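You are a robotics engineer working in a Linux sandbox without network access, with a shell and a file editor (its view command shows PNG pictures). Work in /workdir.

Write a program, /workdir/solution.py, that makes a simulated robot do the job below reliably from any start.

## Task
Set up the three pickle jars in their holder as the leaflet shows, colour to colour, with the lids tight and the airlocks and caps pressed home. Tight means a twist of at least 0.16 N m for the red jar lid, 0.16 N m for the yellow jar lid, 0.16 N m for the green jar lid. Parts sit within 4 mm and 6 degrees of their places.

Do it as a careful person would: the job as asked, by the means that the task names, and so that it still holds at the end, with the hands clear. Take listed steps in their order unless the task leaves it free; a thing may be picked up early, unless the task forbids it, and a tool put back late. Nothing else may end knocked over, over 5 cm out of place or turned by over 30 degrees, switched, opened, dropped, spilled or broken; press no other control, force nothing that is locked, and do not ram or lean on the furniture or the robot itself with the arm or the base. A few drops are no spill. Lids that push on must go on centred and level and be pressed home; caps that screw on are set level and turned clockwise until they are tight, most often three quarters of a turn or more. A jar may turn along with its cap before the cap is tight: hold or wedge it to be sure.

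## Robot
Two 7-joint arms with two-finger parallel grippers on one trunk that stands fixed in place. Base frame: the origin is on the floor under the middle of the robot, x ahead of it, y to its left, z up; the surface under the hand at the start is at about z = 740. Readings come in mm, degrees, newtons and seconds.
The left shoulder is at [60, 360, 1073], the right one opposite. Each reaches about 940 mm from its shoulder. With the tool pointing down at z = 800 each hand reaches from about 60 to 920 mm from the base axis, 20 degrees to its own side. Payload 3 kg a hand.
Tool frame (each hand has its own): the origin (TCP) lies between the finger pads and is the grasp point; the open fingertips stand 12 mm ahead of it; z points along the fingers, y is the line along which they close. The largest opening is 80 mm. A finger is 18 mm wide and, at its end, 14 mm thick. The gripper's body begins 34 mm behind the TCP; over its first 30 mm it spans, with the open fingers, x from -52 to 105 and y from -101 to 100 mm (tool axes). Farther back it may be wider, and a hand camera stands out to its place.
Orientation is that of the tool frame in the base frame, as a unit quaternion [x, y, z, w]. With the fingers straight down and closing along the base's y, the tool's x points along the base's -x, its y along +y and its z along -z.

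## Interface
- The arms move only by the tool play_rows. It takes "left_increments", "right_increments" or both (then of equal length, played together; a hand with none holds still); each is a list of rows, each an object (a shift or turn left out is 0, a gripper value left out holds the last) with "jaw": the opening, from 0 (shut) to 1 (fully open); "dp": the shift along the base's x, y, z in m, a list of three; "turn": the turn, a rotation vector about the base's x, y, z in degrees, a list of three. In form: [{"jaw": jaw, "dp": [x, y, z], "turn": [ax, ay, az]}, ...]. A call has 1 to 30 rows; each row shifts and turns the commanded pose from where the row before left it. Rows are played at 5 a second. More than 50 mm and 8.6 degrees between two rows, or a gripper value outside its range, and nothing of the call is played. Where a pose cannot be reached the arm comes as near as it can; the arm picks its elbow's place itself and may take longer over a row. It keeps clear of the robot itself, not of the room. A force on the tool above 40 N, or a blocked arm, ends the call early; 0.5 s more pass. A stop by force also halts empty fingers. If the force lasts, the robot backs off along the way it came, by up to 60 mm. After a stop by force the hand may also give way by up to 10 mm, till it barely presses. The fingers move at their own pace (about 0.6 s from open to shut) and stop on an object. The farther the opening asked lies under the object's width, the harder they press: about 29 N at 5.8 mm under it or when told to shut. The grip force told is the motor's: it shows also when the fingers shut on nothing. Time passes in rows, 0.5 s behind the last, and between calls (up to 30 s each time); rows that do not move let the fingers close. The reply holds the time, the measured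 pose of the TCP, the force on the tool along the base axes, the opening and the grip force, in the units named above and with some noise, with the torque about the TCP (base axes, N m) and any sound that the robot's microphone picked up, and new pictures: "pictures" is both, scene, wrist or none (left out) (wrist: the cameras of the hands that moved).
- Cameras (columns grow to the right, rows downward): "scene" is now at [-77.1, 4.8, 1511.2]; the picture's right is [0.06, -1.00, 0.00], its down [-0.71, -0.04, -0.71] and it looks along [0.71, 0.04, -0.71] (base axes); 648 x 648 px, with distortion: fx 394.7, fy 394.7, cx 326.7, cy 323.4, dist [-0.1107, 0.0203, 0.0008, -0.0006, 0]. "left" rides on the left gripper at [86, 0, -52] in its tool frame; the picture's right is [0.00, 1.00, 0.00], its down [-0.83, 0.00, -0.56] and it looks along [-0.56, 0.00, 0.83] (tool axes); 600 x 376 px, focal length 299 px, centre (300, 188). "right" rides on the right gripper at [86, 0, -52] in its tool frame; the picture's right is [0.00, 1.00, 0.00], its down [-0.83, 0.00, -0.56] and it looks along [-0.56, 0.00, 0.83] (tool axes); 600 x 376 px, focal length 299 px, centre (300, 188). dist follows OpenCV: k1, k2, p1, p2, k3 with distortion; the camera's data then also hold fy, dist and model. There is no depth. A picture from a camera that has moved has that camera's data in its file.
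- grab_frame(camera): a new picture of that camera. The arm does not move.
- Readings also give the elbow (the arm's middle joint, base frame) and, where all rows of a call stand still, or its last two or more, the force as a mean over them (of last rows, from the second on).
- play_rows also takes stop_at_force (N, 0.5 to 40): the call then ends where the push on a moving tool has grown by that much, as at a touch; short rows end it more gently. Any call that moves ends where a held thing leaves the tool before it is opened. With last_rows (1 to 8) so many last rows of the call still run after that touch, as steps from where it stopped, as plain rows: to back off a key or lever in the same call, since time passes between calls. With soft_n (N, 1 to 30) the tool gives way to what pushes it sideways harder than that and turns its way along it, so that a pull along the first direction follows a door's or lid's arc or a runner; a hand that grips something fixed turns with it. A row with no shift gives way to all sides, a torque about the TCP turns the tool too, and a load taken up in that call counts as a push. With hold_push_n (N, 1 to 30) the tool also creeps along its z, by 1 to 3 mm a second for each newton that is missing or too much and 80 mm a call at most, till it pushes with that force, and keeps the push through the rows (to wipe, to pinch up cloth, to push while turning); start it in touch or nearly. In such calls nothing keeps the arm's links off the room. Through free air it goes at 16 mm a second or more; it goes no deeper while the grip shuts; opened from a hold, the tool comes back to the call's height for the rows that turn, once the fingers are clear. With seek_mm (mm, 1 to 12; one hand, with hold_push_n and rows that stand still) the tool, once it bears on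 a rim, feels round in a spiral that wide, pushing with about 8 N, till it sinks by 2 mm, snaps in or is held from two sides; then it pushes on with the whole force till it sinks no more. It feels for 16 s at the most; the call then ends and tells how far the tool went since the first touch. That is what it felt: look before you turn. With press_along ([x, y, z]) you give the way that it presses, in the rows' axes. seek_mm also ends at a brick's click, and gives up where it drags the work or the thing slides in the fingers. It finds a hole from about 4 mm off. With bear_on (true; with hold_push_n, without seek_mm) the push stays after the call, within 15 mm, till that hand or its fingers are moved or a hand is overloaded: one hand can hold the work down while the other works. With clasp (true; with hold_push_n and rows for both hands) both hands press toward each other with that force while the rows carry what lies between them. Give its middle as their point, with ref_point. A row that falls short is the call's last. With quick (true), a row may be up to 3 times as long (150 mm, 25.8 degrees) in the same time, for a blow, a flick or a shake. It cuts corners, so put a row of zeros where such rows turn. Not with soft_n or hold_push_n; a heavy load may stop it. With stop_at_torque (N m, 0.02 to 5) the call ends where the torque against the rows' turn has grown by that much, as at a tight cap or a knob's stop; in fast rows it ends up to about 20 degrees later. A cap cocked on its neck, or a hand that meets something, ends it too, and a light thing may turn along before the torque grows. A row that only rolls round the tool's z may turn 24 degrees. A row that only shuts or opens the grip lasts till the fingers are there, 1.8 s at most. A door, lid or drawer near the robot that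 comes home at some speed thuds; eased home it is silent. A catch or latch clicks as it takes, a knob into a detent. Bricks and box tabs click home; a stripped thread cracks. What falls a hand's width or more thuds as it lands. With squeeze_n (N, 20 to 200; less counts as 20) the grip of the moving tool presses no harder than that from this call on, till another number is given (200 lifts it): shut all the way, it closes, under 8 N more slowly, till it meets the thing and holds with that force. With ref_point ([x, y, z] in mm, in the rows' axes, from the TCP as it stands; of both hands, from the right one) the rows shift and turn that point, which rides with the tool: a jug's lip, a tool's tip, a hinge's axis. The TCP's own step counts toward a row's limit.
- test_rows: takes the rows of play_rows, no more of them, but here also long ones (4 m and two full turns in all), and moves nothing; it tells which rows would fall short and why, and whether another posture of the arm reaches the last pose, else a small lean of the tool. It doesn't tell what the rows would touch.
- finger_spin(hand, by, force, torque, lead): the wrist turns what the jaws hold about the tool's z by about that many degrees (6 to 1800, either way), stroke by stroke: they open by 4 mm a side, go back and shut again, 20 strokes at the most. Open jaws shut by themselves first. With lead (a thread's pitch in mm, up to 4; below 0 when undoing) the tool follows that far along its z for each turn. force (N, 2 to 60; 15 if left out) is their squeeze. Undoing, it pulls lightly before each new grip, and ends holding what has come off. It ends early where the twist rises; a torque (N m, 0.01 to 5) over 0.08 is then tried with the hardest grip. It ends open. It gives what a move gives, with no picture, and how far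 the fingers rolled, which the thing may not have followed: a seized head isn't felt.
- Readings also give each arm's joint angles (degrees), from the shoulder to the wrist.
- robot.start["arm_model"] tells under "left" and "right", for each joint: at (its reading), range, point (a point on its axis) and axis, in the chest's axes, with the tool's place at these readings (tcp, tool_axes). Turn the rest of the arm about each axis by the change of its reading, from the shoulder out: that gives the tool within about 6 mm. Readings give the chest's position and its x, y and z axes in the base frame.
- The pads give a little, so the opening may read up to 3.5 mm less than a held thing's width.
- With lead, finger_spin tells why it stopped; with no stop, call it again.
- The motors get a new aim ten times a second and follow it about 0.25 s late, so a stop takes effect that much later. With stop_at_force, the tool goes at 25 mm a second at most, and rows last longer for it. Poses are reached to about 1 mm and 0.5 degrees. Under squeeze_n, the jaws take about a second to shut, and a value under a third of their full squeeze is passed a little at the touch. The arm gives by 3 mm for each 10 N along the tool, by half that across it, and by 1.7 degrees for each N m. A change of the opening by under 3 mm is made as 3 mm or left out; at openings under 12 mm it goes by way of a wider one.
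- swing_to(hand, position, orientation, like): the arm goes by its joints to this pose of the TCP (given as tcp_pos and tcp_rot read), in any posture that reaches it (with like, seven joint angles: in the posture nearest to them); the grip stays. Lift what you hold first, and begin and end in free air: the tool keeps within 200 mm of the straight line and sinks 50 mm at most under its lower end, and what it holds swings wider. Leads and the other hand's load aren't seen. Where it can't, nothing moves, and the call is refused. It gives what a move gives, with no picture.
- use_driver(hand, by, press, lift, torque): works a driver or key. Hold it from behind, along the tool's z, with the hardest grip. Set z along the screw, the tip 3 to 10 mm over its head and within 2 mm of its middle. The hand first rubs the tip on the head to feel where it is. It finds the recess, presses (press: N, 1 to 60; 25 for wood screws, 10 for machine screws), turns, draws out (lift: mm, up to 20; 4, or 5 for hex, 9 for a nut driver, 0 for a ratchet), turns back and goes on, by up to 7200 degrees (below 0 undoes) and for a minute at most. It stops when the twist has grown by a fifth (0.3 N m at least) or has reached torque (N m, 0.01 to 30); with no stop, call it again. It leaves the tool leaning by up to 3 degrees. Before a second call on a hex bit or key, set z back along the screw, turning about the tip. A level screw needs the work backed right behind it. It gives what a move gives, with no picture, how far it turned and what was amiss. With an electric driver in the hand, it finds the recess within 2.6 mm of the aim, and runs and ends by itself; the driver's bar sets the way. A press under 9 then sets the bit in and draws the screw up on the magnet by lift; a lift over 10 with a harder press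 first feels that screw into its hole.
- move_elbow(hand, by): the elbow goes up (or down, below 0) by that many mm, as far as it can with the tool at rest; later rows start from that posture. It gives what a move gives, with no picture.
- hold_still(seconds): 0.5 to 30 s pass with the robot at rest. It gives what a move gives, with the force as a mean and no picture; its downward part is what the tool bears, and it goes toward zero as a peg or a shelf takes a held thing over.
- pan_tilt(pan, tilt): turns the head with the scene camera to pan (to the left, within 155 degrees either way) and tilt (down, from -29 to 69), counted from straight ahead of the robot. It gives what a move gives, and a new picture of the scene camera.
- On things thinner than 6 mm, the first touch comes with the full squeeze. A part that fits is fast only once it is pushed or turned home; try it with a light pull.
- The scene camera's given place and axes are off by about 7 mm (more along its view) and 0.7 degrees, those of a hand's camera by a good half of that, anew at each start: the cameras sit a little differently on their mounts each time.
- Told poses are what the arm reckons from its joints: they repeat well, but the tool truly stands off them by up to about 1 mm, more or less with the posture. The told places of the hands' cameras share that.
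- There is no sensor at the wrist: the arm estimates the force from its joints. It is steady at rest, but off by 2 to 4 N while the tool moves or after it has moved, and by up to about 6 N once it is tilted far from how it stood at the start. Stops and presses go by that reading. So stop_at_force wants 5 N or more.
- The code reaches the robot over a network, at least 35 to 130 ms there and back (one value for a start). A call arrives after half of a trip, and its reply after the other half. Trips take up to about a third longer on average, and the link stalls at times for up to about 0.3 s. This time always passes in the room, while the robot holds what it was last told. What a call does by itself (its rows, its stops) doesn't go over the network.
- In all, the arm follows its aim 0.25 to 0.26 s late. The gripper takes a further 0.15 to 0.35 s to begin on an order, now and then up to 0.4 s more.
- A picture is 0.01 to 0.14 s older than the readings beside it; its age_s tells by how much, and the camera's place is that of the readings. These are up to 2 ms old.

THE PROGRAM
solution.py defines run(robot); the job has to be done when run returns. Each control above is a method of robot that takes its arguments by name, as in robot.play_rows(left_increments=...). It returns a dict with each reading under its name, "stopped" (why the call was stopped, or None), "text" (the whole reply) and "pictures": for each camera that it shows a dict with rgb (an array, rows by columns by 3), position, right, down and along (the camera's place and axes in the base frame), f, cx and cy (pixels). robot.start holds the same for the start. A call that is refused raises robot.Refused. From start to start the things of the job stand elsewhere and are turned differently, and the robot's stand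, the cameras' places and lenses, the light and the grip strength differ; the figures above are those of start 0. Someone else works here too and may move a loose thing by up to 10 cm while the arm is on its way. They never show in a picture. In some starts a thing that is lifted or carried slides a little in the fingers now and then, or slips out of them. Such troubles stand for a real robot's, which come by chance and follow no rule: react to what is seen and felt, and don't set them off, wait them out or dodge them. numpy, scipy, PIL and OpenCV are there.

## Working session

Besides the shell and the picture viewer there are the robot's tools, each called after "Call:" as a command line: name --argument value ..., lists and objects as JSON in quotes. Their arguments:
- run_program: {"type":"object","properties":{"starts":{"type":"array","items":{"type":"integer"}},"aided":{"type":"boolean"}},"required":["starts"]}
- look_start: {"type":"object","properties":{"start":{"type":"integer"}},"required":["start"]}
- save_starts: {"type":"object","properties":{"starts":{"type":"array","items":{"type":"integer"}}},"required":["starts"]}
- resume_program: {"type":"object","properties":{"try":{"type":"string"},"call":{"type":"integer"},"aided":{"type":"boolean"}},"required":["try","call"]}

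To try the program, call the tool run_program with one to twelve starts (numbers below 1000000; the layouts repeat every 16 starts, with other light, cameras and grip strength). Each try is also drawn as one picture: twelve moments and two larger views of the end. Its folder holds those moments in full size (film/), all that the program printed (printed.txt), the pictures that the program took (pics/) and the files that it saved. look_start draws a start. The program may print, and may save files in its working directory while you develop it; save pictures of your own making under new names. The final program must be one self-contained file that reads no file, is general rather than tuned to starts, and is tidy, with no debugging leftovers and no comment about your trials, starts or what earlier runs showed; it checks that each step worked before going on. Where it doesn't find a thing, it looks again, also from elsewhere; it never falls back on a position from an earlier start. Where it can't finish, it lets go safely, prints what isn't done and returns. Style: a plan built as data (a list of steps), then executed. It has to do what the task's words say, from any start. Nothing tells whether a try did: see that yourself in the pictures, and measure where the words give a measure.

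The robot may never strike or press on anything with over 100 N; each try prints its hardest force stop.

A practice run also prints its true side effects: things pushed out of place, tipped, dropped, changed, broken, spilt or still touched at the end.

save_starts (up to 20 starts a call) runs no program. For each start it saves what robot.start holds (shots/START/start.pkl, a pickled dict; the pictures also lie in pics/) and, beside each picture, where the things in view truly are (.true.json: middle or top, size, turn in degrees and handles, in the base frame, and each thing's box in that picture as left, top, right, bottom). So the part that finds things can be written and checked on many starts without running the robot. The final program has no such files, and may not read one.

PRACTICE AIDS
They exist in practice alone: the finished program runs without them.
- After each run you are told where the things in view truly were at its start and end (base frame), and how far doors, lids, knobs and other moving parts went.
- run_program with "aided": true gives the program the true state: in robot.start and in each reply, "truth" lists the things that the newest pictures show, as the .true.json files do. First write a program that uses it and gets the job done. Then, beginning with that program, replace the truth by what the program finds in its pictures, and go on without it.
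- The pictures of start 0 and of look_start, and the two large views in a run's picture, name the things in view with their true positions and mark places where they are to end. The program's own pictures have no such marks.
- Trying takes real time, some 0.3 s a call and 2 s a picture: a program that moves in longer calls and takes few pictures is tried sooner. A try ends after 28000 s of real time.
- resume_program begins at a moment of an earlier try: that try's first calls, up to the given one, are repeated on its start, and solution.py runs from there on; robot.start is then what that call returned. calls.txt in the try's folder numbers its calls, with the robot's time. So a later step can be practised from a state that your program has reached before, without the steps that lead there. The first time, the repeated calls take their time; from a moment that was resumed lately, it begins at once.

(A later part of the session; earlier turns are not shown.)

```bash
cd /workdir; cat dev/src/50_planner.py
```

```text
# ---------------------------------------------------------------- choosing grips and ways

AZIMUTHS = np.arange(0, 360, 15)
AROUND = np.array([pose_of(rotation=turned(a)) for a in AZIMUTHS])
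HOVER = 60.0                       # how high over a grip the hand stops to look
PLAY = 18.0                        # how much wider than a thing the fingers open for it
EASY = 3.0                         # the cost up to which a pose of the tool counts as easy
TOPPLE = 55.0                      # a lean from which a flat thing falls upright
DETOUR = 3.0                       # the cost of putting a thing down on its way


@dataclass
class Hold:
    """A way to hold a thing, which can be turned about the thing's axis."""
    grip: Grip
    tool: np.ndarray               # the tool's pose in the thing's frame
    opening: float
    cost: float
    skew: float = 0.0              # how far the fingers stand from square to the thing

    @property
    def slant(self):
        return 180 - lean(self.tool)

    def suits(self, pose):
        return self.grip.leans[0] <= lean(pose) <= self.grip.leans[1]

    def swept(self, points):
        """Where points of the thing get to, in the tool's frame: gripped askew, it swings square and slides."""
        grasp = inverse(self.tool)
        if not self.skew:
            return apply(grasp, points)
        about, slide = np.cross(grasp[:3, 2], grasp[:3, 2] * [1, 0, 1]), 28 * ramp(abs(self.skew), 35, 58)
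        return np.concatenate([apply(grasp, points - UP * share * slide) @ spin(about, share * abs(self.skew)).T
                               for share in np.linspace(0, 1, 4)])


@dataclass
class Move:
    """Taking a thing with a hand and putting it into its seat (spot None) or down at a spot."""
    cost: float
    hand: Hand = None
    hold: Hold = None
    spot: np.ndarray = None


def cheapest(moves):
    return min(moves, key=lambda move: move.cost, default=Move(np.inf))


def square_holds(shape, sides=(0,), plays=(PLAY,)):
    """Holds straight across a thing; the fingertips stop short of the far end of each grip."""
    holds = []
    for grip, slant, side, play in product(shape.grips, range(-175, 181, 5), sides, plays):
        for back in grip.backs if abs(slant) <= grip.slant else ():
            rotation = pointing(side, slant)
            overhang = 1.5 + abs(rotation[2]) @ [9, 0, 12]
            height = grip.low + overhang if abs(slant) <= 90 else grip.high - overhang
            holds.append(Hold(grip, pose_of(UP * height - back * rotation[:, 2], rotation),
                              grip.width + play, grip.cost + 0.4 * (back - grip.backs[0]) + 0.12 * (PLAY - play)
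                              + 0.045 * max(slant, 0) * (slant < 70)))
    return holds


def skewed_holds(shape):
    """Holds aslant over a lying airlock, for where there is no room for the hand across it."""
    heights = np.linspace(0, shape.height, 91)
    radii = np.interp(heights, *np.transpose(AIRLOCK_PROFILE)[::-1])
    outline = np.concatenate([np.c_[0 * radii, share * radii, heights] for share in np.linspace(-1, 1, 17)])
    holds = []
    for middle, way, skew, side in product((49, 57, 65, 73), (-90, 90), range(-70, 71, 5), (0, 5, 10)):
        along, across = ((outline - UP * middle) @ (pointing(0, way) @ turned(skew))[:, :2]).T
        for tilt, back in product(range(-40, 41, 10), (0, 3, 6)):
            cosine, sine = np.cos(np.radians(tilt)), abs(np.sin(np.radians(tilt)))
            between_pads = across[abs(along) < 9 / cosine + 2]
            span, offset = np.ptp(between_pads), (between_pads.min() + between_pads.max()) / 2
            if skew and span < 75 and abs(offset) < 12 and back + 9 * sine < 9 * cosine:
                rotation = pointing(side, way) @ turned(skew, tilt)
                holds.append(Hold(shape.grips[0], pose_of(UP * middle + rotation @ (0, offset, -back), rotation),
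                                  min(5 * np.ceil(span / 5) + 10, 80),
                                  0.5 + 0.035 * abs(skew) + 0.3 * back + 0.05 * abs(middle - 61), skew))
    return holds


def face_holds(shape):
    """Holds by the two faces of a flat thing that stands on its edge."""
    grip = Grip(shape.disc, 0, shape.disc, final=False, leans=(50, 130))
    holds = []
    for way, skew, tilt in product((-90, 90), range(-45, 46, 15), range(-40, 41, 10)):
        rotation = pointing(0, way) @ turned(90 + skew, tilt)
        span = (shape.disc + 2 * shape.girth * abs(np.sin(np.radians(skew))) * 0.6) / np.cos(np.radians(skew))
        place = UP * shape.disc / 2 - (shape.girth - 7) * rotation[:, 2]
        holds.append(Hold(grip, pose_of(place, rotation), min(5 * np.ceil(span / 5) + 25, 80),
                          1.5 + 0.04 * abs(skew) + 0.02 * abs(tilt)))
    return holds


@cache
def holds_of(kind, thorough=False):
    shape = SHAPES[kind]
    if not thorough:
        return square_holds(shape)
    odd = skewed_holds(shape) if kind == "airlock" else face_holds(shape) if shape.disc else []
    return square_holds(shape, (0, 5, 10), (PLAY, 10)) + odd


class Planner:
    """Weighs the ways to move one thing among the others."""

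    def __init__(self, hands, things, thing, hosts, home):
        self.hands, self.thing, self.holder, self.home = hands, thing, hosts[0], home
        self.others = [other for other in things if other.key != thing.key]
        self.around = Room([other for other in self.others if other.key not in {host.key for host in hosts[1:]}
                            or not other.placed])

    def costs(self, hand, tools, openings, room, lift):
        """How awkward each pose of the tool is (infinite: impossible), and the joint angles for it."""
        arm = hand.arm
        tilt = np.degrees(np.arccos(np.clip(-tools[:, 2, 2], -1, 1)))
        stretch = np.maximum(arm.stretch(tools), arm.stretch(shifted(tools, UP * lift)))
        tips = tools[:, 2, 3] - 9 * abs(tools[:, 2, 0]) - (openings / 2 + 14) * abs(tools[:, 2, 1]) + 12 * tools[:, 2, 2]
        costs = (tilt / 40) ** 2 + 3 * ramp(stretch, 690, 718) ** 2
        costs += 3 * ramp(-hand.side * (tools[:, 1, 3] - arm.WRIST[1] * tools[:, 1, 2]), 120, 300)
        for miss in hand.misses:
            costs += 4 * ((np.linalg.norm((tools - miss)[:, :3, 3], axis=1) < 90)
                          & ((tools * miss)[:, :3, :3].sum((1, 2)) > 1 + 2 * np.cos(np.radians(25))))
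        costs[(tilt > 67) | (stretch > 718) | (tips < TABLE + 1)] = np.inf
        for opening in np.unique(openings):
            some = np.flatnonzero(np.isfinite(costs) & (openings == opening))
            costs[some] += self.around.tightness(apply(tools[some], finger_points(opening)))
        some = np.flatnonzero(np.isfinite(costs))
        for part in np.array_split(some, len(some) // 400 + 1):
            costs[part] += room.tightness(apply(tools[part], BODY_POINTS))
        some = np.flatnonzero(np.isfinite(costs))
        angles = np.zeros((len(tools), 7))
        if len(some):
            angles[some], missed = arm.solve(tools[some])
            leeway = arm.leeway(angles[some])
            costs[some] += np.where((missed > 1.5) | (leeway < 5), np.inf, 3 * ramp(-leeway, -20, -5))
            limbs = arm.limbs(angles[some])
            costs[some] += room.tightness(limbs, LIMB_RADIUS) + 2 * ~room.clear(limbs, LIMB_RADIUS + 30)
        return costs, angles

    def table(self, hand, holds, pose, lift=HOVER, blind=6.0):
        """The cost and the joint angles of each hold, from each side, with the thing at a pose.

        A jar is told by its labels, so a hold from which the camera sees none costs extra.
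        A lying one has to be taken nearly square to its faces.
        """
        tools = (pose @ AROUND @ np.array([hold.tool for hold in holds])[:, None]).reshape(-1, 4, 4)
        openings = np.repeat([hold.opening for hold in holds], len(AROUND))
        costs, angles = self.costs(hand, tools, openings, Room(self.others + [self.thing.at(pose)]), lift)
        if self.thing.kind == "jar":
            sight = apply(inverse(pose), apply(shifted(tools, UP * lift), CAMERA[None])[:, 0]) - 58 * UP
            costs += blind * ramp((29 - abs(sight[:, :2]).max(1)) / np.linalg.norm(sight, axis=1), -0.34, -0.22)
            if lean(pose) > 30:
                squareness = abs(tools[:, :3, 1] @ pose[:3, :2]).max(1)
                costs += np.where(squareness > 0.96, 100 * (1 - squareness), np.inf)
        for k in np.flatnonzero(np.isfinite(costs)):
            costs[k] += self.jostling(holds[k // len(AROUND)], tools[k])
        return costs.reshape(len(holds), -1), angles.reshape(len(holds), -1, 7)

    def jostling(self, hold, tool):
        """The cost of what a thing pushes aside as it swings square in the fingers."""
        if not hold.skew:
            return 0.0
        core = apply(tool, hold.swept(np.linspace(10, self.thing.shape.height, 9)[:, None] * UP))
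        core[:, 2] = np.maximum(core[:, 2], TABLE + 16)
        return 40 * np.mean(~self.around.clear(core[:, None], 16))

    def seating(self, hand, holds):
        """The same for the thing in its seat, where the camera should face the holder's marks."""
        costs, angles = self.table(hand, holds, self.home, self.thing.shape.seat.depth + 25, blind=40.0)
        cameras = (self.home @ AROUND @ np.array([hold.tool for hold in holds])[:, None])[..., :3, 0]
        along, across = np.moveaxis(cameras @ self.holder.pose[:3, :2], -1, 0)
        return costs + 0.8 * abs(along) + 0.2 * (1 + across), angles

    def pairing(self, hand, holds, take, put, spot=None):
        """The best hold and sides for a take and a put, both given as tables."""
        (take_costs, take_angles), (put_costs, put_angles) = take, put
        totals = (take_costs[:, :, None] + put_costs[:, None] + np.array([hold.cost for hold in holds])[:, None, None]
                  + 0.25 * abs(take_angles[:, :, None, 6] - put_angles[:, None, :, 6])
                  + 0.1 * abs(take_angles[:, :, None, 6] - hand.angles[6]))
        if not self.thing.shape.round and spot is None:
            totals[:, (AZIMUTHS[:, None] - AZIMUTHS) % 90 > 0] = np.inf
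        best, taken, put = np.unravel_index(np.argmin(totals), totals.shape)
        return Move(totals.min(), hand, replace(holds[best], tool=AROUND[taken] @ holds[best].tool),
                    None if spot is None else spot @ AROUND[put] @ AROUND[taken].T)

    @cached_property
    def seatings(self):
        """For each hand: the holds with which it can seat the thing, and their table."""
        holds = [hold for hold in holds_of(self.thing.kind)
                 if hold.grip.final and hold.slant < self.thing.shape.seat.slant + 1]
        return self.usable(holds, lambda hand: self.seating(hand, holds), len(holds))

    @cached_property
    def takes(self):
        """For each hand: the best holds with which it can take the thing, and their table."""
        for thorough in (False, True):
            holds = [hold for hold in holds_of(self.thing.kind, thorough) if hold.suits(self.thing.pose)]
            takes = self.usable(holds, lambda hand: self.table(hand, holds, self.thing.pose), 150)
            if self.least(takes) < EASY:
                break
        return takes

    def usable(self, holds, table, most):
        usable = []
        for hand in self.hands:
            costs, angles = table(hand)
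            totals = costs.min(1) + [hold.cost for hold in holds]
            best = np.argsort(totals)[:min(most, np.isfinite(totals).sum())]
            if len(best):
                usable.append((hand, [holds[k] for k in best], (costs[best], angles[best])))
        return usable

    @staticmethod
    def least(takes):
        return min((costs[0].min() + holds[0].cost for _, holds, (costs, _) in takes), default=np.inf)

    @property
    def difficulty(self):
        """The cost of taking the thing at all."""
        return self.least(self.takes)

    def straight(self, start):
        """The best move from a pose straight into the seat."""
        return cheapest(self.pairing(hand, holds, self.table(hand, holds, start), put)
                        for hand, holds, put in self.seatings if holds[0].suits(start))

    def relay(self, spot):
        """The best move from where the thing lies to a pose on the table."""
        return cheapest(self.pairing(hand, holds, take, self.table(hand, holds, spot), spot)
                        for hand, holds, take in self.takes)

    def spots(self):
        """Free places on the table in easy reach, those on the thing's way first."""
        grid = corners(range(380, 720, 20), range(-460, 461, 20), (TABLE + 1,))
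        crowding = Room(self.others).tightness(grid[:, None], 30 + 0.7 * self.thing.shape.radius)
        way = sum(np.linalg.norm(grid[:, :2] - end[:2], axis=1) for end in (self.thing.middle, self.home[:3, 3]))
        costs = crowding + way / 150 + np.linalg.norm(grid[:, :2] - (480, 0), axis=1) / 200
        costs += 4 * ramp(-np.linalg.norm(self.holder.points[:, None, :2] - grid[:, :2], axis=2).min(0), -130, -60)
        for miss in (miss for hand in self.hands for miss in hand.misses):
            costs += 4 * (np.linalg.norm(grid[:, :2] - miss[:2, 3], axis=1) < 90)
        return spaced(grid[np.argsort(costs)[:np.isfinite(costs).sum()], :2], 90)[:10]

    def detour(self, later=None):
        """The best move to a spot from where the thing can be seated, as things will stand later."""
        shape, best = self.thing.shape, Move(np.inf)
        if not self.takes:
            return best
        rest = shape.rests[0]
        for xy in self.spots():
            for yaw in range(0, 360, 45) if rest else (heading(self.holder.pose[:3, 0]),):
                spot = shape.resting(xy, turned(yaw, rest))
                onward = (later or self).straight(spot).cost + DETOUR
                if onward + self.difficulty < best.cost:
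                    move = self.relay(spot)
                    best = cheapest([best, replace(move, cost=move.cost + onward)])
            if best.cost < self.difficulty + DETOUR + 6:
                break
        return best

    def setting_at(self, tilt):
        """The best move that sets the thing down at a lean, from where it has yet to be righted."""
        best = Move(np.inf)
        for xy in self.spots():
            best = cheapest([best] + [self.relay(self.thing.shape.resting(xy, turned(yaw, tilt)))
                                      for yaw in range(0, 360, 45)])
            if best.cost < self.difficulty + 8:
                break
        return replace(best, cost=best.cost + DETOUR + tilt / 15)

    def choose(self):
        """The best next move on the thing's way to its seat."""
        tilt, best = lean(self.thing.pose), self.straight(self.thing.pose)
        if best.cost > 7:
            best = cheapest([best, self.detour()])
        if best.cost > 10 and self.takes and self.thing.shape.disc and 10 < tilt < 150:
            best = cheapest([best, self.setting_at(min(TOPPLE, tilt))])
        if np.isinf(best.cost) and self.takes and tilt > 45:
            best = self.setting_at(90)
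        return best

    def put_away(self, hand, hold):
        """The best move that puts the thing down as it is held."""
        moves = []
        for (later, rest), xy in product(enumerate(self.thing.shape.rests), self.spots()[:4]):
            for yaw in range(0, 360, 45) if rest % 180 else (0,):
                spot = self.thing.shape.resting(xy, turned(yaw, rest))
                costs = self.table(hand, [hold], shifted(spot, UP * 4))[0][0]
                moves.append(Move(costs.min() + DETOUR * later, hand, hold, spot @ AROUND[np.argmin(costs)]))
        return cheapest(moves)

    def side(self, hand, hold):
        """The best way for a hand to come to the seat with a hold; the spot is the turn in the seat."""
        costs, angles = self.seating(hand, [hold])
        costs = costs[0] + 0.25 * abs(angles[0, :, 6] - hand.angles[6]) + 0.5 * hand.parked
        if not self.thing.shape.round:
            costs[AZIMUTHS % 90 > 0] = np.inf
        return Move(costs.min(), hand, hold, AROUND[np.argmin(costs)])
```

```bash
cd /workdir; cat dev/src/60_scene.py
```

```text
# ---------------------------------------------------------------- keeping track of the things

KINDS = ("jar", "weight", "lid", "airlock", "cap")
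ORDER = tuple(product(KINDS, ("yellow", "red", "green")))              # the middle jar first
OVERVIEW = ((340, 420), (610, 420), (610, 140), (340, 140))            # x, and y to the hand's side
CALIBRATION = ((0, -15, 330), (-90, 0, 330), (180, 0, 330), (180, 25, 260), (90, 0, 330), (0, 0, 290))
FROM_AFAR = ((0, -15, 340), (180, 15, 340))
FROM_NEAR = ((0, -10, 170), (180, 15, 170), (90, 0, 170))
FROM_ASIDE = ((-50, 20, 170), (50, 20, 170), (-130, 20, 170), (130, 20, 170), (0, 25, 170))
AT_A_SEAT = ((0, 5, 150), (0, -25, 190), (50, -25, 190))
INSPECTION = ((0, -20, 260), (50, -20, 260), (-50, -20, 260))
SUPPORTS = (TABLE, TABLE + 18, TABLE + 34)                             # the table, the rack, the holder


class Scene:
    """Where the things are, and the looking that finds it out."""

    def __init__(self, robot):
        self.hands = [Hand(robot, name) for name in HANDS]
        self.holder, self.rack, self.leaflet = Thing("holder"), Thing("rack"), Thing("leaflet")
        self.parts = {key: Thing(*key) for key in ORDER}
        self.things = [self.holder, self.rack, self.leaflet, *self.parts.values()]

    def room(self):
        return Room([thing for thing in self.things if all(thing is not hand.held for hand in self.hands)])

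    def hosts(self, part):
        """What a part comes to sit on, from the holder up."""
        kind = part.shape.seat.host
        if kind == "holder":
            return [self.holder]
        host = self.parts[kind, part.colour]
        return self.hosts(host) + [host]

    def home(self, part):
        """A part's pose when it is seated."""
        host = self.hosts(part)[-1]
        if host is self.holder:
            return host.pose @ pose_of((POCKET[part.colour], 0, part.shape.seat.height))
        return (host.pose if host.placed else self.home(host)) @ pose_of(UP * part.shape.seat.height)

    def planner(self, part, without=None):
        things = [thing for thing in self.things if thing is not without]
        return Planner(self.hands, things, part, self.hosts(part), self.home(part))

    def planner_in_turn(self, part):
        """A planner for the time when all parts before this one are seated."""
        earlier = ORDER[:ORDER.index(part.key)]
        things = [replace(thing, pose=self.home(thing), placed=True) if thing.key in earlier else thing
                  for thing in self.things]
        return Planner(self.hands, things, part, self.hosts(part), self.home(part))

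    def park(self, hand):
        if not hand.parked:
            hand.travel(hand.parking, self.room())

    def use(self, hand):
        """Get the other hand out of this one's way."""
        for other in self.hands:
            if other is not hand:
                self.park(other)

    def watcher(self, point):
        """The hand to look at a point with: an empty one, and the nearer one of two."""
        return min(self.hands, key=lambda hand: (bool(hand.held), np.linalg.norm(point - hand.arm.shoulder)))

    def picture_from(self, hand, pose):
        """A picture from a pose, in a list; the list is empty if the hand does not get there."""
        try:
            hand.travel(pose, self.room())
        except Trouble as trouble:
            print(f"look: {trouble}")
            return []
        return [hand.look(self.things)]

    def overview(self, hand, yaw=0):
        self.use(hand)
        views = []
        for x, y in OVERVIEW:
            ahead = 150 * (1 - np.cos(np.radians(yaw))) / 2
            pose = hand.arm.drawn_in(pose_of((x + ahead, y * hand.side + 30, HIGH), pointing(yaw)))
            views += self.picture_from(hand, pose)
        return views

    def viewpoint(self, hand, point, stance, earlier):
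        """A free pose, as near to a stance as may be, from which the hand's camera sees a point anew."""
        (yaw, tilt, distance), room = stance, self.room()
        changes = corners((0, -30, 30, -60, 60), (0, -15, -30), range(0, 300, 20))
        rotations = [pointing(heading(point - hand.arm.shoulder) + yaw + more[0], tilt + more[1]) for more in changes]
        poses = np.array([hand.arm.drawn_in(pose_of(point + UP * up - turn @ (CAMERA + distance * CAMERA_ALONG), turn))
                          for turn, up in zip(rotations, changes[:, 2])])
        angles, missed = hand.arm.solve(poses)
        free = (room.clear(apply(poses, hand.bulk), 36) & room.clear(hand.arm.limbs(angles), LIMB_RADIUS + 30)
                & (missed < 1) & (hand.arm.leeway(angles) > 8))
        sights = apply(poses, CAMERA[None]) - point
        hidden = ~room.clear(point + sights * np.linspace(45 / distance, 1, 30)[:, None], 0)
        costs = abs(changes) @ (1 / 30, 1 / 15, 1 / 20) + 4 * hidden
        for view in earlier:
            costs += 3 * (np.linalg.norm(point + sights[:, 0] - view.camera[:3, 3], axis=1) < 45)
        return poses[np.argmin(np.where(free, costs, np.inf))] if free.any() else None

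    def look_round(self, hand, point, stances):
        """Pictures of a point from several sides, each given as (yaw, tilt, distance)."""
        self.use(hand)
        if not hand.held:
            hand.open(80)
        views = []
        for stance in stances:
            pose = self.viewpoint(hand, point, stance, views)
            if pose is not None:
                views += self.picture_from(hand, pose)
        return views

    def adopt(self, things, views, anyhow=False, least=0.2):
        """Give things the poses that the pictures bear out best; tells whether all got one."""
        found = {}
        for thing in things:
            look = thing.kind if thing.kind == "weight" else thing.key
            if look not in found:
                found[look] = candidates(thing, views, *((thing.shape.rests, SUPPORTS) if anyhow else ()))
        offers = [(weight, thing, guess) for thing in things
                  for weight, guess in found[thing.kind if thing.kind == "weight" else thing.key]]
        for thing in things:
            thing.pose = None
        for weight, thing, guess in sorted(offers, key=lambda offer: -offer[0]):
            if thing.pose is None and weight > least:
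                foot = np.r_[guess.middle[:2], guess.points[:, 2].min() + 4]
                if "holder" in thing.kind or self.room().clear(foot[None], 0):
                    thing.pose = guess.pose
        return all(thing.pose is not None for thing in things)

    def survey(self):
        """Find the things, and learn how the cameras sit."""
        for hand in self.hands:
            hand.open(80)
            hand.glide(at_height(hand.pose, HIGH))
        views = []
        for yaw in (0, 180):
            for hand in self.hands:
                seen = self.overview(hand, yaw)
                hand.eye.table = np.median([np.median(log_colours(view.rgb)[:270], (0, 1)) for view in seen], 0)
                views += seen
            self.leaflet.pose = find_leaflet(views)
            bold = [self.holder] + [part for part in self.parts.values() if part.kind in ("jar", "lid", "cap")]
            self.adopt(bold, views, least=-np.inf)
            if self.holder.pose is not None:
                break
        else:
            raise Trouble("the holder is nowhere to be seen")
        for hand in reversed(self.hands):
            views += self.look_round(hand, self.holder.middle, CALIBRATION)
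        calibrate([thing for thing in bold if thing.pose is not None], views)
        self.adopt([self.rack, *self.parts.values()], views)
        self.leaflet.pose = find_leaflet(views)
        self.find_lost()

    def find_lost(self):
        for part in self.parts.values():
            if part.pose is None:
                self.search(part)

    def looks(self, trace, views=()):
        """More and more pictures: those at hand, then of a last place, then of the whole table."""
        seen = list(views)
        yield seen
        if trace is not None:
            seen += self.look_round(self.watcher(trace), trace, FROM_AFAR)
            yield seen
        for yaw, hand in product((0, 180, 90), self.hands):
            seen += self.overview(hand, yaw)
            yield seen

    def search(self, part, views=()):
        """Look for a part that is not where it was."""
        part.lose()
        if part.trace is not None and self.found_in_seat(part):
            return
        examined = []
        for seen in self.looks(part.trace, views):
            points = [part.middle] if self.adopt([part], seen, anyhow=True) else []
            part.pose = None
            points += sightings(part, seen, self.room()) if len(seen) > 1 else []
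            fresh = [point for point in points if all(np.linalg.norm(point - old) > 15 for old in examined)]
            for point in spaced(fresh, 40)[:2]:
                examined.append(point)
                if self.examine(part, point):
                    return
        raise Trouble(f"the {part.name} is nowhere to be seen")

    def examine(self, part, point):
        """Look closely at a point; tells whether the part is there, and notes how it lies."""
        hand = self.watcher(point)
        views = self.look_round(hand, point, FROM_NEAR)
        offers = [part.at(part.pose)] if self.adopt([part], views, anyhow=True) else []
        part.pose = None
        room = self.room()
        for middle in sightings(part, views, room)[:2]:
            offers += tumbled(part, views, middle)
        best = max(offers, key=lambda offer: evidence(offer, views) * likelihood(offer, room), default=None)
        if best is None or evidence(best, views) < 0.13 * max(len(views), 2):
            return False
        part.pose = righted(best, views).pose
        if part.kind in ("lid", "cap") or part.kind == "jar" and lean(part.pose) > 20:
            for stance in FROM_ASIDE:
                if abs(sum(right_way_round(part, view) for view in views)) < 0.9:
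                    views += self.look_round(hand, part.middle, [stance])
        part.pose = at_rest(righted(part, views), views).pose
        if self.in_seat(part):
            part.pose, part.placed = self.home(part), True
        return True

    def in_seat(self, part):
        off = (part.pose - self.home(part))[:3, 3]
        return (all(host.placed for host in self.hosts(part)[1:]) and lean(part.pose) < 10
                and np.linalg.norm(off[:2]) < 6 and abs(off[2]) < part.shape.seat.proud + 1)

    def found_in_seat(self, part):
        """Look whether a part that was lost over its seat has ended up in it."""
        if not all(host.placed for host in self.hosts(part)[1:]):
            return False
        seated = replace(part, pose=self.home(part), placed=True)
        if np.linalg.norm((seated.middle - part.trace)[:2]) > 70:
            return False
        part.pose = seated.pose
        views = self.look_round(self.watcher(seated.middle), seated.middle, AT_A_SEAT)
        part.placed = any(self.shows_seated(part, view) for view in views)
        if not part.placed:
            part.pose = None
        return part.placed

    def shows_seated(self, part, view):
        """Whether a picture shows a part in its seat, be it home or merely set in."""
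        home = self.home(part)
        for proud in (0, part.shape.seat.proud / 2):
            found = fitted(replace(part, pose=shifted(home, UP * proud), placed=True), [view], FROM_CLOSE)
            if matches(found, view) and np.linalg.norm((found.pose - home)[:2, 3]) < 4.5:
                return True
        return False

    def recheck(self, part, view):
        """Lay a loose part on its edges in a close picture; tells False if it fails to show there."""
        found = fitted(part, [view], FROM_CLOSE, WIDE_REACHES)
        if not matches(found, view):
            return not in_sight(part, view)
        part.pose = at_height(found.pose, part.pose[2, 3])
        return right_way_round(part, view) > -0.8

    def recheck_holder(self, hand, view):
        """The same for the holder with what is fast in it. If it is gone, it is searched for."""
        plain = [self.holder] + [part for part in self.parts.values() if part.fast and part.kind in ("jar", "lid")]
        move = best_move(plain, [view], IN_STACK, pose_of(self.holder.middle), WIDE_REACHES)
        shares = [share for thing in plain for share in patch_shares(thing.at(move @ thing.pose), view)]
        overall, count = pooled(shares)
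        if overall > 0.45 or any(share > 0.7 and number >= 25 and tint.startswith(COLOURS)
                                 for tint, number, share in shares):
            self.move_holder(move @ self.holder.pose)
        elif count >= 40:
            trouble = hand.miss("the holder did not show where it had been")
            self.search_holder()
            raise trouble

    def search_holder(self):
        """Look for the holder; jars that stand in it hide its outline, so their labels count instead."""
        filled = any(part.placed for part in self.parts.values())
        found = Thing("filled holder" if filled else "holder")
        for seen in self.looks(self.holder.middle):
            if self.adopt([found], seen):
                closer = self.look_round(self.watcher(found.middle), found.middle, FROM_AFAR)
                if self.adopt([found], closer):
                    return self.move_holder(found.pose)
        raise Trouble("the holder is nowhere to be seen")

    def move_holder(self, pose):
        move = at_height(pose, TABLE) @ inverse(self.holder.pose)
        for thing in (self.holder, *[part for part in self.parts.values() if part.placed]):
            thing.pose = move @ thing.pose
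```

```bash
cd /workdir; cat dev/src/70_job.py
```

```text
# ---------------------------------------------------------------- handling the parts

GAP = 10.0                         # how high over its seat a part is lined up
TOUCH = 8.0                        # N
TWIST = 0.3                        # N m, for the lids
THREAD = 4.0                       # mm a turn
LEAST_TURN = 250.0                 # a lid that is tight sooner than this sits cocked
PRESSES = (29.0, 32.0, 35.0)       # N, for the airlocks and the caps
ATTEMPTS = 14


class Job:
    """The steps of the job, and how to go on when one goes wrong."""

    def __init__(self, robot):
        self.scene = Scene(robot)

    def take(self, part, move):
        """Grip a part and lift it; tells False if it does not lie as the move expects."""
        scene, hand, hold, planned = self.scene, move.hand, move.hold, part.pose
        scene.use(hand)
        hand.open(hold.opening)
        hand.travel(shifted(planned @ hold.tool, UP * HOVER), scene.room())
        view = hand.look(scene.things)
        if not scene.recheck(part, view):
            aim = hand.aim
            scene.search(part, [view])
            if apart(part.pose, planned)[0] < 8:
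                hand.misses.append(aim)
            return False
        if np.any(np.greater(apart(part.pose, planned), (5, 5))):
            return False
        tool = part.pose @ hold.tool
        hand.glide(shifted(tool, UP * 45))
        if hand.feel(tool, TOUCH) and hand.pose[2, 3] > tool[2, 3] + 2.5:
            self.give_up(hand, part, f"the hand met something over the {part.name}")
        widest = hold.grip.width + 3 if hold.grip.final and not hold.skew else hold.opening - 3
        if not (hand.shut() and hold.grip.width - 4.5 < hand.width < widest):
            hand.open(hold.opening)
            self.give_up(hand, part, f"the fingers did not close on the {part.name} as they should")
        hand.sounds = ""
        hand.carry(part, hold)
        hand.rise(HOVER)
        return True

    def give_up(self, hand, part, why):
        hand.rise(HOVER)
        part.lose()
        raise hand.miss(why)

    def regard(self, hand):
        """See how the part sits in the fingers; returns the picture, and whether that bears out the grip."""
        part, view = hand.held, hand.look(self.scene.things)
        found = in_fingers(part, view)
        slight = np.all(np.less(apart(found.pose, part.pose), (4, 4)))
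        if matches(found, view, 0.42 if slight else 0.6):
            part.pose = found.pose
            hand.carry(part, hand.hold)
            return view, True
        return view, part.kind == "weight" or not in_sight(part, view)

    def let_go(self, hand, opening):
        hand.open(opening)
        hand.rise(HOVER)
        return hand.look(self.scene.things)

    def set_down(self, hand, spot, slack=9.0):
        """Put the part in the hand down on the table, and see where it comes to rest.

        A touch that comes sooner than the slack allows means that the spot is not free.
        """
        scene, part = self.scene, hand.held
        tool = spot @ hand.hold.tool
        hand.travel(shifted(tool, UP * 30), scene.room())
        self.regard(hand)
        if np.isfinite(scene.planner(part).table(hand, [hand.hold], shifted(spot, UP * 4))[0][0, 0]):
            tool = spot @ hand.hold.tool
            hand.travel(shifted(tool, UP * 30), scene.room())
        hand.feel(shifted(tool, -UP * 6), TOUCH)
        if hand.pose[2, 3] > tool[2, 3] + slack:
            hand.rise(HOVER)
            raise hand.miss(f"something is in the way where the {part.name} was to be put down")
        part.pose, opening = spot, hand.hold.opening
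        if part.shape.disc and abs(lean(spot) - 90) < 5:
            opening = hand.width + 8           # the fingers keep it from rolling off
        view = self.let_go(hand, opening)
        if not scene.recheck(part, view):
            scene.search(part, [view])

    def line_up(self, hand):
        """Bring the part in the hand right over its seat; returns the tool's pose that seats it."""
        scene, part, side = self.scene, hand.held, None
        for _ in range(6):
            side = side or scene.planner(part).side(hand, hand.hold)
            if np.isinf(side.cost):
                raise Trouble(f"the {part.name} cannot be seated as it is held")
            aim = scene.home(part) @ side.spot @ hand.hold.tool
            hand.travel(shifted(aim, UP * (part.shape.seat.depth + GAP)), scene.room())
            view, borne_out = self.regard(hand)
            if not borne_out:
                raise hand.miss(f"the {part.name} does not show in the fingers as it should")
            scene.recheck_holder(hand, view)
            host = scene.hosts(part)[-1]
            if host.kind in ("jar", "lid"):
                host.pose = at_height(fitted(host, [view], SEATED, (3, 2, 2)).pose, host.pose[2, 3])
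            tool = scene.home(part) @ side.spot @ hand.hold.tool
            if np.all(np.less(apart(tool, aim), (2.5, 2.5))):
                return tool
            if np.any(np.greater(apart(tool, aim), (8, 8))):
                side = None
        raise hand.miss(f"the {part.name} could not be lined up with its seat")

    def lower(self, hand, tool):
        """Lower the part in the hand into its seat; tells whether it went in."""
        part = hand.held
        seat = part.shape.seat
        hand.glide(shifted(tool, UP * (seat.depth + 3)))
        if part.kind == "weight":
            tips = apply(tool, finger_points(hand.width))[:, 2].min()
            tool = shifted(tool, UP * (self.scene.hosts(part)[-1].points[:, 2].max() + 1 - tips))
            hand.feel(tool, TOUCH, 3)
        else:
            hand.feel(shifted(tool, -UP * 3), TOUCH, 3)
        if hand.pose[2, 3] > tool[2, 3] + seat.proud:
            hand.play([{}] * 2, hold_push_n=TOUCH, seek_mm=4, press_along=[0, 0, -1])
        return hand.pose[2, 3] <= tool[2, 3] + seat.proud

    def seat(self, hand):
        """Put the part in the hand into its seat, pressing it home if it snaps in."""
        scene, part = self.scene, hand.held
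        for _ in range(3):
            tool = self.line_up(hand)
            if self.lower(hand, tool):
                break
            hand.rise(tool[2, 3] + part.shape.seat.depth + GAP - hand.pose[2, 3])
        else:
            raise hand.miss(f"the {part.name} does not go into its seat")
        if part.kind in ("airlock", "cap") and "snap" not in hand.sounds:
            if not hand.push(PRESSES[0]) and "snap" not in hand.sounds:
                hand.rise(HOVER + 30)
                scene.search_holder()
                raise Trouble(f"nothing bore the push on the {part.name}")
        self.leave_seated(hand, tool)

    def leave_seated(self, hand, tool):
        """Let go of a part in its seat. A clear airlock hardly shows there; it is felt for later."""
        scene, part = self.scene, hand.held
        part.pose, part.placed, part.fast = tool @ hand.grasp, True, "snap" in hand.sounds
        view = self.let_go(hand, hand.hold.opening)
        if not (part.fast or part.kind == "airlock" or scene.shows_seated(part, view)):
            scene.search(part)

    def relay(self, part, move):
        if self.take(part, move):
            self.set_down(move.hand, move.spot)

    def bring(self, part):
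        """Get a part into its seat, by way of the table where that takes another grip."""
        for _ in range(8):
            if part.placed:
                return
            move = self.scene.planner(part).choose()
            if np.isinf(move.cost):
                raise Trouble(f"no way was found to bring the {part.name} to its seat")
            if move.spot is not None:
                self.relay(part, move)
            elif self.take(part, move):
                self.seat(move.hand)
        raise Trouble(f"the {part.name} did not reach its seat")

    def come_over(self, part, height, opening):
        """Bring a hand over a seated part; returns it and its pose with the TCP so high over the part's foot."""
        scene = self.scene
        hold = Hold(part.shape.grips[0], pose_of(UP * height, pointing()), opening, 0)
        move = cheapest(scene.planner(part).side(hand, hold) for hand in scene.hands)
        if np.isinf(move.cost):
            raise Trouble(f"no hand gets over the {part.name}")
        scene.use(move.hand)
        move.hand.open(opening)
        move.hand.travel(shifted(scene.home(part) @ move.spot @ hold.tool, UP * 30), scene.room())
        scene.recheck_holder(move.hand, move.hand.look(scene.things))
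        return move.hand, replace(hold, tool=move.spot @ hold.tool)

    def tighten(self, lid):
        """Turn a lid till it is tight; one that jams high on the neck is taken off and set on anew."""
        scene = self.scene
        hand, hold = self.come_over(lid, 18.5, 76)
        hand.feel(scene.home(lid) @ hold.tool, TOUCH)
        rolled, stopped = 0.0, None
        while not stopped and rolled < 1000:
            stopped = hand.call("finger_spin", hand=hand.name, by=540, force=25, torque=TWIST, lead=THREAD)
            rolled += max(hand.readings["fingers rolled"], 90)
        view = self.let_go(hand, hold.opening)
        height = fitted(lid.at(scene.home(lid)), [view], UP_THE_NECK).pose[2, 3] - scene.home(lid)[2, 3]
        if not scene.shows_seated(lid, view):
            scene.search(lid)
        elif "torque" in (stopped or "") and (rolled > LEAST_TURN or height < 2):
            lid.fast = True
        else:
            self.unscrew(hand, hold, lid, rolled)

    def unscrew(self, hand, hold, lid, rolled):
        """Undo a lid and seat it again."""
        tool = self.scene.home(lid) @ hold.tool
        hand.travel(shifted(tool, UP * 30), self.scene.room())
        hand.feel(tool, TOUCH)
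        hand.call("finger_spin", hand=hand.name, by=-rolled - 90, force=25, torque=2 * TWIST, lead=-THREAD)
        hand.shut()
        lid.pose, lid.placed = hand.pose @ inverse(pose_of(UP * 13.5, pointing())), False
        hand.carry(lid, hold)
        if hand.feel(shifted(hand.pose, UP * 20), TOUCH, 2):
            lid.placed = True
            self.let_go(hand, hold.opening)
            raise Trouble(f"the {lid.name} does not come off")
        self.seat(hand)

    def press_home(self, part):
        """Press on a part's top with the fingertips till it snaps in, or bears the hardest push at home."""
        hand, hold = self.come_over(part, part.shape.height + 12, 12)
        tool, hand.sounds = self.scene.home(part) @ hold.tool, ""
        hand.feel(shifted(tool, -UP * 3), TOUCH, 3)
        for force in PRESSES[1:]:
            if "snap" not in hand.sounds:
                hand.push(force)
        home = "snap" in hand.sounds or abs(hand.pose[2, 3] - tool[2, 3]) < 2.5
        hand.rise(HOVER)
        if home:
            part.fast = True
        else:
            self.scene.search(part)

    # The steps of the plan.

    def survey(self):
        self.scene.survey()

    def make_room(self):
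        """Fetch forward the parts that will be hard to get at once the holder is filled."""
        scene = self.scene
        hemmed = [part for part in scene.parts.values() if scene.planner_in_turn(part).difficulty > 2 * EASY]
        for _ in range(3 * len(hemmed)):
            gains = [(scene.planner(part).difficulty, scene.planner_in_turn(part).difficulty, part) for part in hemmed]
            gains = [(now, part) for now, later, part in gains if later > max(now + 1, 2 * EASY)]
            if not gains:
                break
            part = min(gains, key=lambda gain: gain[0])[1]
            move = scene.planner(part).detour(scene.planner_in_turn(part))
            if np.isinf(move.cost):
                hemmed.remove(part)
            else:
                self.relay(part, move)

    def set_in(self, part):
        self.bring(part)
        part.fast = True

    def screw_on(self, lid):
        self.bring(lid)
        if not lid.fast:
            self.tighten(lid)

    def push_on(self, part):
        self.bring(part)
        if not part.fast:
            self.press_home(part)

    def inspect(self):
        """Look at the finished jars; a cap that does not show in its seat is searched for."""
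        scene = self.scene
        point = scene.holder.middle + UP * 150
        views = scene.look_round(scene.watcher(point), point, INSPECTION)
        for colour in COLOURS:
            cap = scene.parts["cap", colour]
            if not any(scene.shows_seated(cap, view) for view in views):
                scene.search(cap)

    # Going on after a trouble.

    def empty_hands(self):
        """Put down what the hands hold; what is already in its seat is left there."""
        for hand in self.scene.hands:
            part = hand.held
            if part is None:
                continue
            if self.scene.in_seat(part):
                self.leave_seated(hand, hand.pose)
                continue
            move = self.scene.planner(part).put_away(hand, hand.hold)
            if np.isinf(move.cost):
                raise Trouble(f"there is no place to put the {part.name} down")
            self.set_down(hand, move.spot, np.inf)

    def attempt(self, words, *actions):
        """Do some actions; tells whether they went through without a trouble."""
        try:
            for action in actions:
                action()
        except Trouble as trouble:
            print(f"{words}: {trouble}")
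            return False
        return True

    def withdraw(self):
        """Let go of everything and take the hands clear; what finds no place is lowered till it rests."""
        any(self.attempt("let go", self.empty_hands) for _ in range(3))
        for hand in self.scene.hands:
            if hand.held:
                self.attempt("let go", partial(hand.feel, at_height(hand.pose, TABLE), TOUCH),
                             partial(self.let_go, hand, hand.hold.opening))
        for hand in self.scene.hands:
            any(self.attempt("withdraw", partial(self.scene.park, hand)) for _ in range(3))


# ---------------------------------------------------------------- the plan

@dataclass(frozen=True)
class Step:
    words: str
    action: Callable
    parts: tuple = ()


STAGES = {
    "jar": ("stand the {} jar in its pocket", Job.set_in),
    "weight": ("put a weight into the {} jar", Job.set_in),
    "lid": ("screw the {} lid on tight", Job.screw_on),
    "airlock": ("press the {} airlock into its lid", Job.push_on),
    "cap": ("press the {} cap onto its airlock", Job.push_on),
}

PLAN = [Step("find the things", Job.survey),
        Step("fetch forward what the jars would hem in", Job.make_room),
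        *[Step(STAGES[kind][0].format(colour), STAGES[kind][1], ((kind, colour),)) for kind, colour in ORDER],
        Step("look the jars over", Job.inspect)]


def run(robot):
    job, tries, finished = Job(robot), Counter(), set()
    scene = job.scene

    def undone():
        return [step for step in PLAN
                if step not in finished or not all(scene.parts[key].fast for key in step.parts)]

    while undone() and tries[undone()[0]] < ATTEMPTS:
        step = undone()[0]
        tries[step] += 1
        mend = [job.empty_hands, scene.find_lost] if finished else []
        if job.attempt(step.words, *mend, partial(step.action, job, *[scene.parts[key] for key in step.parts])):
            finished.add(step)
    job.withdraw()
    print("Not done: " + "; ".join(step.words for step in undone()) if undone() else "All three jars are set up.")
```

```bash
cd /workdir/dev; cat build.sh ed.py lg.py h_log.py h_drop.py ev15.py ev31.py lay2.py; ls ../runs | tail -40; df -h /workdir | tail -1
```

```text
#!/bin/sh
cd /workdir; cat dev/src/*.py > solution.py; cp solution.py dev/sol.py
[ -n "$1" ] && for f in "$@"; do cat dev/$f.py >> solution.py; done
python3 -m py_compile solution.py
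def sub(p,*pairs):
    p='/workdir/dev/src/'+p if '/' not in p else p; s=open(p).read()
    for a,b in pairs:
        assert s.count(a)==1,(p,a,s.count(a)); s=s.replace(a,b)
    open(p,'w').write(s)
def swap(p,start,end,new):
    p='/workdir/dev/src/'+p if '/' not in p else p; s=open(p).read()
    assert s.count(start)==1,(start,s.count(start)); a=s.index(start); b=s.index(end,a+1) if end else len(s)
    open(p,'w').write(s[:a]+new+s[b:])
# load the views of a logged try
from sol import *
import pickle,glob,sys
from ev3 import crop,sheet
def load(run):
    f=glob.glob(f'/workdir/runs/{run}*/log.pkl')[0]; D=pickle.load(open(f,'rb')); eyes={}
    for h,(m,t) in D['eyes'].items(): eyes[h]=Eye(); eyes[h].mount=m; eyes[h].table=t
    V=[]
    for d in D['views']:
        M=d['told']; T=[Thing(k,c,p,pl) for (k,c),(p,pl) in d['things'].items()]
        v=View(dict(rgb=d['rgb'],right=M[:3,0],down=M[:3,1],along=M[:3,2],position=M[:3,3],f=d['focal'],cx=d['centre'][0],cy=d['centre'][1]),eyes[d['hand']],d['tool'],d['opening'],T)
        v.n=d['n']; v.truth=d['truth']; v.tag=d['tag']; v.held=d['held']; v.T={t.key:t for t in T}; v.hand=d['hand']; V.append(v)
    return V
def show(v,things=(),k=1.0):
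    im=v.rgb.copy()
    for t in things:
        if t.pose is None: continue
        P,_,e=edge_errors(t,v,2)
        for p,x in zip(v.project(P),e): cv2.circle(im,tuple(int(round(z)) for z in p),1,(0,0,255) if abs(x)<1.2 else (255,0,255),-1)
    im=cv2.resize(im[::-1,::-1],None,fx=k,fy=k,interpolation=cv2.INTER_AREA); cv2.putText(im,'#%d %s'%(v.n,v.tag[-1]),(4,14),0,.5,(255,255,255),1); return im
if __name__=='__main__':
    V=load(sys.argv[1]); ns=[int(x) for x in sys.argv[2:]]
    sheet([show(v,[v.T[v.held]] if v.held else []) for v in V if v.n in ns],min(3,len(ns)))


# ======== development logging (not part of the final program)
import pickle,time,traceback
LOG=[]; STATE={'t':0,'n':0}; TRACE=[]
def say(*a): TRACE.append(' '.join(['%6.1f #%d'%(STATE['t'],STATE['n']),*map(str,a)]))
_print=print
def print(*a):
    say('!!',*a); _print(str(a[0])[:160] if len(a)==1 and 'Traceback' not in str(a[0]) else ' '.join(map(str,a)))
    if 'nowhere' in str(a[0]) or 'passed its limit' in str(a[0]):
        STATE['bad']=STATE.get('bad',0)+1
        if STATE['bad']>=2: STATE['most']=0
def f3(v): return '(%s)'%','.join('%.1f'%x for x in v)
def err(t,view):
    if t.pose is None: return 'none'
    c=[x for x in getattr(view,'truth',None) or [] if x['name'].split()[-1]==t.kind and (t.kind in('weight','holder') or x['name'].startswith(t.colour))]
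    s='%s ag %.2f/%d'%(t.name,*agreement(t,view))
    if not c: return s+' at '+f3(t.middle)
    x=min(c,key=lambda x:np.linalg.norm(t.middle-x['centre']))
    return s+' err %s lean %.1f/%s'%(f3(t.middle-x['centre']),lean(t.pose),x.get('tilt'))
def wrap(cls,name,after=None,before=None):
    old=getattr(cls,name)
    def new(self,*a,**k):
        if before: before(self,*a,**k)
        r=old(self,*a,**k)
        if after: after(self,r,*a,**k)
        return r
    setattr(cls,name,new)
class Enough(BaseException): pass
class Spy:
    def __init__(s,robot): s.r=robot; s.start={**STATE.get('start',{}),**robot.start}; s.Refused=robot.Refused
    def __getattr__(s,n):
        def f(**k):
            if STATE['n']>STATE.get('most',1300): raise Enough()
            STATE['n']+=1; r=getattr(s.r,n)(**k); STATE['t']=r.get('t',STATE['t']); STATE['truth']=r.get('truth')
            h=[l for l in r['text'].splitlines() if l.startswith('heard')]
            if h: say('   ',h)
            if n=='move_elbow': say('    elbow',k['hand'],r[k['hand']+'_elbow'])
            if n=='finger_spin' or 'seek_mm' in k: say('   ',n,[l for l in r['text'].splitlines() if not l.startswith(('left_','right_','chest','head ','t:','truth','left joints','right joints'))][:5],r[k.get('hand') and k['hand']+'_tcp_pos' or [x for x in k if 'incr' in x][0].split('_')[0]+'_tcp_pos'])
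            elif r.get('stopped') and 'as was asked' not in r['stopped']: say('    STOP',n,r['stopped'][:150])
            return r
        return f
def _look(h,v,*a):
    STATE['lastview']=v; v.truth=STATE.get('truth'); v.tag=[f.name for f in traceback.extract_stack()[-6:-2]]
    LOG.append(dict(n=STATE['n'],rgb=v.rgb,told=v.told,tool=v.tool,opening=v.opening,focal=v.focal,centre=v.centre,hand=h.name,truth=v.truth,tag=v.tag,held=h.held and h.held.key,things={t.key:(t.pose,t.placed) for t in v.things}))
wrap(Hand,'look',_look)
wrap(Hand,'vault',before=lambda h,*a:say('   VAULT',h.name))
wrap(Hand,'feel',lambda h,r,p,f,*a:say('    feel',f,'touch' if r else 'free',f3((h.pose-p)[:3,3]),'z %.1f'%h.pose[2,3]))
wrap(Hand,'shut',lambda h,r:say('    shut',h.width,h.readings[h.name+'_gripper_force']))
wrap(Scene,'recheck',lambda S,r,p,v:say('   recheck',r,err(p,v)))
wrap(Scene,'recheck_holder',lambda S,r,h,v:say('   holder',err(S.holder,v)))
wrap(Scene,'search',lambda S,r,t,*a:say('   found',t.name,f3(t.middle),'lean %.0f'%lean(t.pose),'placed'*t.placed),lambda S,t,*a:say('   SEARCH',t.name))
wrap(Scene,'examine',lambda S,r,p,pt:say('   examine',r,f3(pt),err(p,STATE['lastview']) if r else ''))
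wrap(Job,'take',before=lambda J,p,m:say('  take',p.name,f3(p.middle),m.hand.name,'slant %.0f skew %d cost %.1f'%(m.hold.slant,m.hold.skew,m.cost),'' if m.spot is None else 'to %s lean %.0f'%(f3(m.spot[:3,3]),lean(m.spot))))
_if=in_fingers
def in_fingers(t,v):
    r=_if(t,v); a,b=inverse(v.tool)@t.pose,inverse(v.tool)@r.pose; STATE['v']=v
    say('   grasp',err(r,v),'change',f3(apply(b,t.shape.middle)-apply(a,t.shape.middle)),f3(rotation_vector(b[:3,:3]@a[:3,:3].T))); return r
wrap(Job,'line_up',lambda J,r,h:say('   lined',err(J.scene.hosts(h.held)[-1],STATE['v']),'off',f3((r-h.pose)[:2,3]),'z %.1f'%r[2,3]))
wrap(Job,'let_go',lambda J,v,h,o:STATE.update(v=v))
wrap(Job,'seat',lambda J,r,h:say('   seated',err(STATE['p'],STATE['v']),'fast',STATE['p'].fast),lambda J,h:STATE.update(p=h.held))
wrap(Scene,'shows_seated',lambda S,r,p,v:say('   shows',r,err(fitted(p.at(S.home(p)),[v],(1,1,5,.01,.01,.01)),v)))
wrap(Job,'attempt',before=lambda J,w,*a:say('STEP',w))
wrap(Job,'__init__',lambda J,r,robot:STATE.update(job=J))
_run=run
def run(robot):
    t=time.process_time()
    try: _run(Spy(robot))
    except BaseException: print(traceback.format_exc()[-700:])
    J=STATE['job']
    pickle.dump(dict(views=LOG,eyes={h.name:(h.eye.mount,h.eye.table) for h in J.scene.hands}),open('log.pkl','wb'))
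    print('cpu %.0f'%(time.process_time()-t),'views',len(LOG),'calls',STATE['n'],'t',STATE['t'])
    open('trace.txt','w').write('\n'.join(TRACE)+'\n')

# ======== practice only: let carried parts fall, to exercise the recovery
import random
_play=Hand.play
def _dropping(self,rows,**options):
    rng=STATE.setdefault('rng',random.Random(str(self.robot.start['left_tcp_pos'])+'a'))
    if self.held and not options and 'dp' in rows[0] and STATE.get('drops',0)<5 and rng.random()<0.05 and self.pose[2,3]+1000*sum(r['dp'][2] for r in rows)>770:
        STATE['drops']=STATE.get('drops',0)+1; k=rng.randrange(len(rows)); name=self.held.name
        rows=rows[:k]+[{**rows[k],'jaw':min(1,(self.width+12)/80)}]+rows[k+1:k+3]
        _play(self,rows+[{}]*2); say('   DROP',name,f3(self.pose[:3,3]))
        return _play(self,[{'jaw':0}])
    return _play(self,rows,**options)
Hand.play=_dropping
STATE['most']=1800
# offline: whole plan on the surveyed layouts
from lay2 import *
import time
class Dry(Job):
    def relay(self,part,move):
        self.log(part,move); part.pose=move.spot; self.out[-1]+='>%d,%d'%tuple(part.middle[:2])
    def take(self,part,move): self.last=part,move; return True
    def seat(self,hand):
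        part,move=self.last
        self.log(part,move); part.pose=self.scene.home(part); part.placed=True
    def log(self,p,m): self.out.append('%s%s %s%.0f%s/%.1f'%(p.colour[0],p.kind[:3],m.hand.name[0],m.hold.slant,'s%d'%m.hold.skew if m.hold.skew else '',m.cost))
for s in map(int,sys.argv[1:]):
    J=Dry.__new__(Dry); J.scene=world(s); J.out=[]; t0=time.time(); J.make_room(); J.out.append('(%.0fs)'%(time.time()-t0))
    for k in ORDER:
        try: J.bring(J.scene.parts[k])
        except Trouble as e: J.out.append('FAIL %s'%e); p=J.scene.parts[k]; p.pose=J.scene.home(p); p.placed=True
    print(s,'%.0fs'%(time.time()-t0),' | '.join(J.out),flush=True)
# colour of the place of a weight in its jar, with and without
from lg import *
import os
D=[]
for r in sorted(os.listdir('/workdir/runs')):
    if not os.path.exists(f'/workdir/runs/{r}/log.pkl') or r<'018': continue
    for v in load(r):
        for c in COLOURS:
            j,w,l=(v.T[k,c] for k in('jar','weight','lid'))
            if not j.placed or j.pose is None or l.placed or v.held in(('weight',c),('lid',c)) or w.pose is None and c!='green' : continue
            home=j.pose@pose_of(UP*84); t=Thing('weight',c,home,True)
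            to=v.camera[:3,3]-t.middle; d=np.linalg.norm(to)
            if d>300: continue
            P=apply(home,rings((11,11.8),(16,11.8),count=12))
            if v.unhidden(P,t).mean()<.9: continue
            there=w.placed and not(r=='026_start138' and c=='green')
            L=v.lookup(log_colours(v.rgb)-v.eye.table,v.project(P))
            D.append(dict(r=r,n=v.n,c=c,there=there,sl=to[2]/d,d=d,L=L,share=tint_share(t,home[None],v)[0],ag=agreement(fitted(t,[v],FROM_CLOSE),v)[0]))
pickle.dump(D,open('/tmp/w.pkl','wb'))
for c in COLOURS:
  for there in(True,False):
    for lo,hi in((.3,.65),(.65,1)):
        S=[d for d in D if d['c']==c and d['there']==there and lo<d['sl']<=hi]
        if not S: continue
        M=np.array([np.median(d['L'],0) for d in S]); q=lambda x:'/'.join('%.2f'%y for y in np.percentile(x,[0,5,50,95,100]))
        print(c,there,lo,len(S),'r',q(M[:,0]),'b',q(M[:,1]),'v',q(M[:,2]),'share',q([d['share'] for d in S]))
from sol import *
import pickle,sys
from ev7 import layout
from ev3 import sheet
L=pickle.load(open('/workdir/dev/layouts.pkl','rb'))
def world(s):
    r,T=layout(s); S=Scene(r)
    for t in S.things: t.pose=L[s][t.key]
    return S
COL={'red':(220,30,30),'yellow':(210,180,0),'green':(20,150,40),None:(90,90,90)}
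def plan_view(S,k=0.42,extra=()):
    im=np.full((int(760*k),int(1150*k),3),255,np.uint8)
    px=lambda P:np.c_[(620-P[:,1])*k,(1100-P[:,0])*k].astype(np.int32)
    for t in S.things:
        if t.pose is None: continue
        c=(120,160,220) if t.kind=='weight' else COL[t.colour]
        cv2.polylines(im,[cv2.convexHull(px(t.points))],True,c,1,cv2.LINE_AA)
        if t.kind=='airlock': cv2.circle(im,tuple(int(x) for x in px(t.pose[None,:3,3])[0]),2,(0,0,0),-1)
    for P in extra: cv2.polylines(im,[cv2.convexHull(px(P))],True,(0,0,255),1,cv2.LINE_AA)
    return im
if __name__=='__main__':
    ims=[]
    for s in range(16):
        im=plan_view(world(s)); cv2.putText(im,str(s),(4,18),0,.7,(0,0,0),2); im[-1]=0; im[:,-1]=0; ims.append(im)
    sheet(ims,4)
015_start7
015_start9
016_start0
016_start7
017_start0
018_start101
018_start102
018_start103
018_start104
018_start105
018_start106
018_start107
018_start108
020_start108
021_start102
021_start105
021_start108
022_start109
022_start110
022_start111
022_start112
022_start113
022_start114
022_start115
022_start116
023_start109
025_start109
025_start113
025_start115
025_start117
025_start118
025_start120
025_start121
025_start123
026_start128
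026_start131
026_start132
026_start137
026_start138
026_start140
/dev/vda        252G  7.5G   74G  10% /
```

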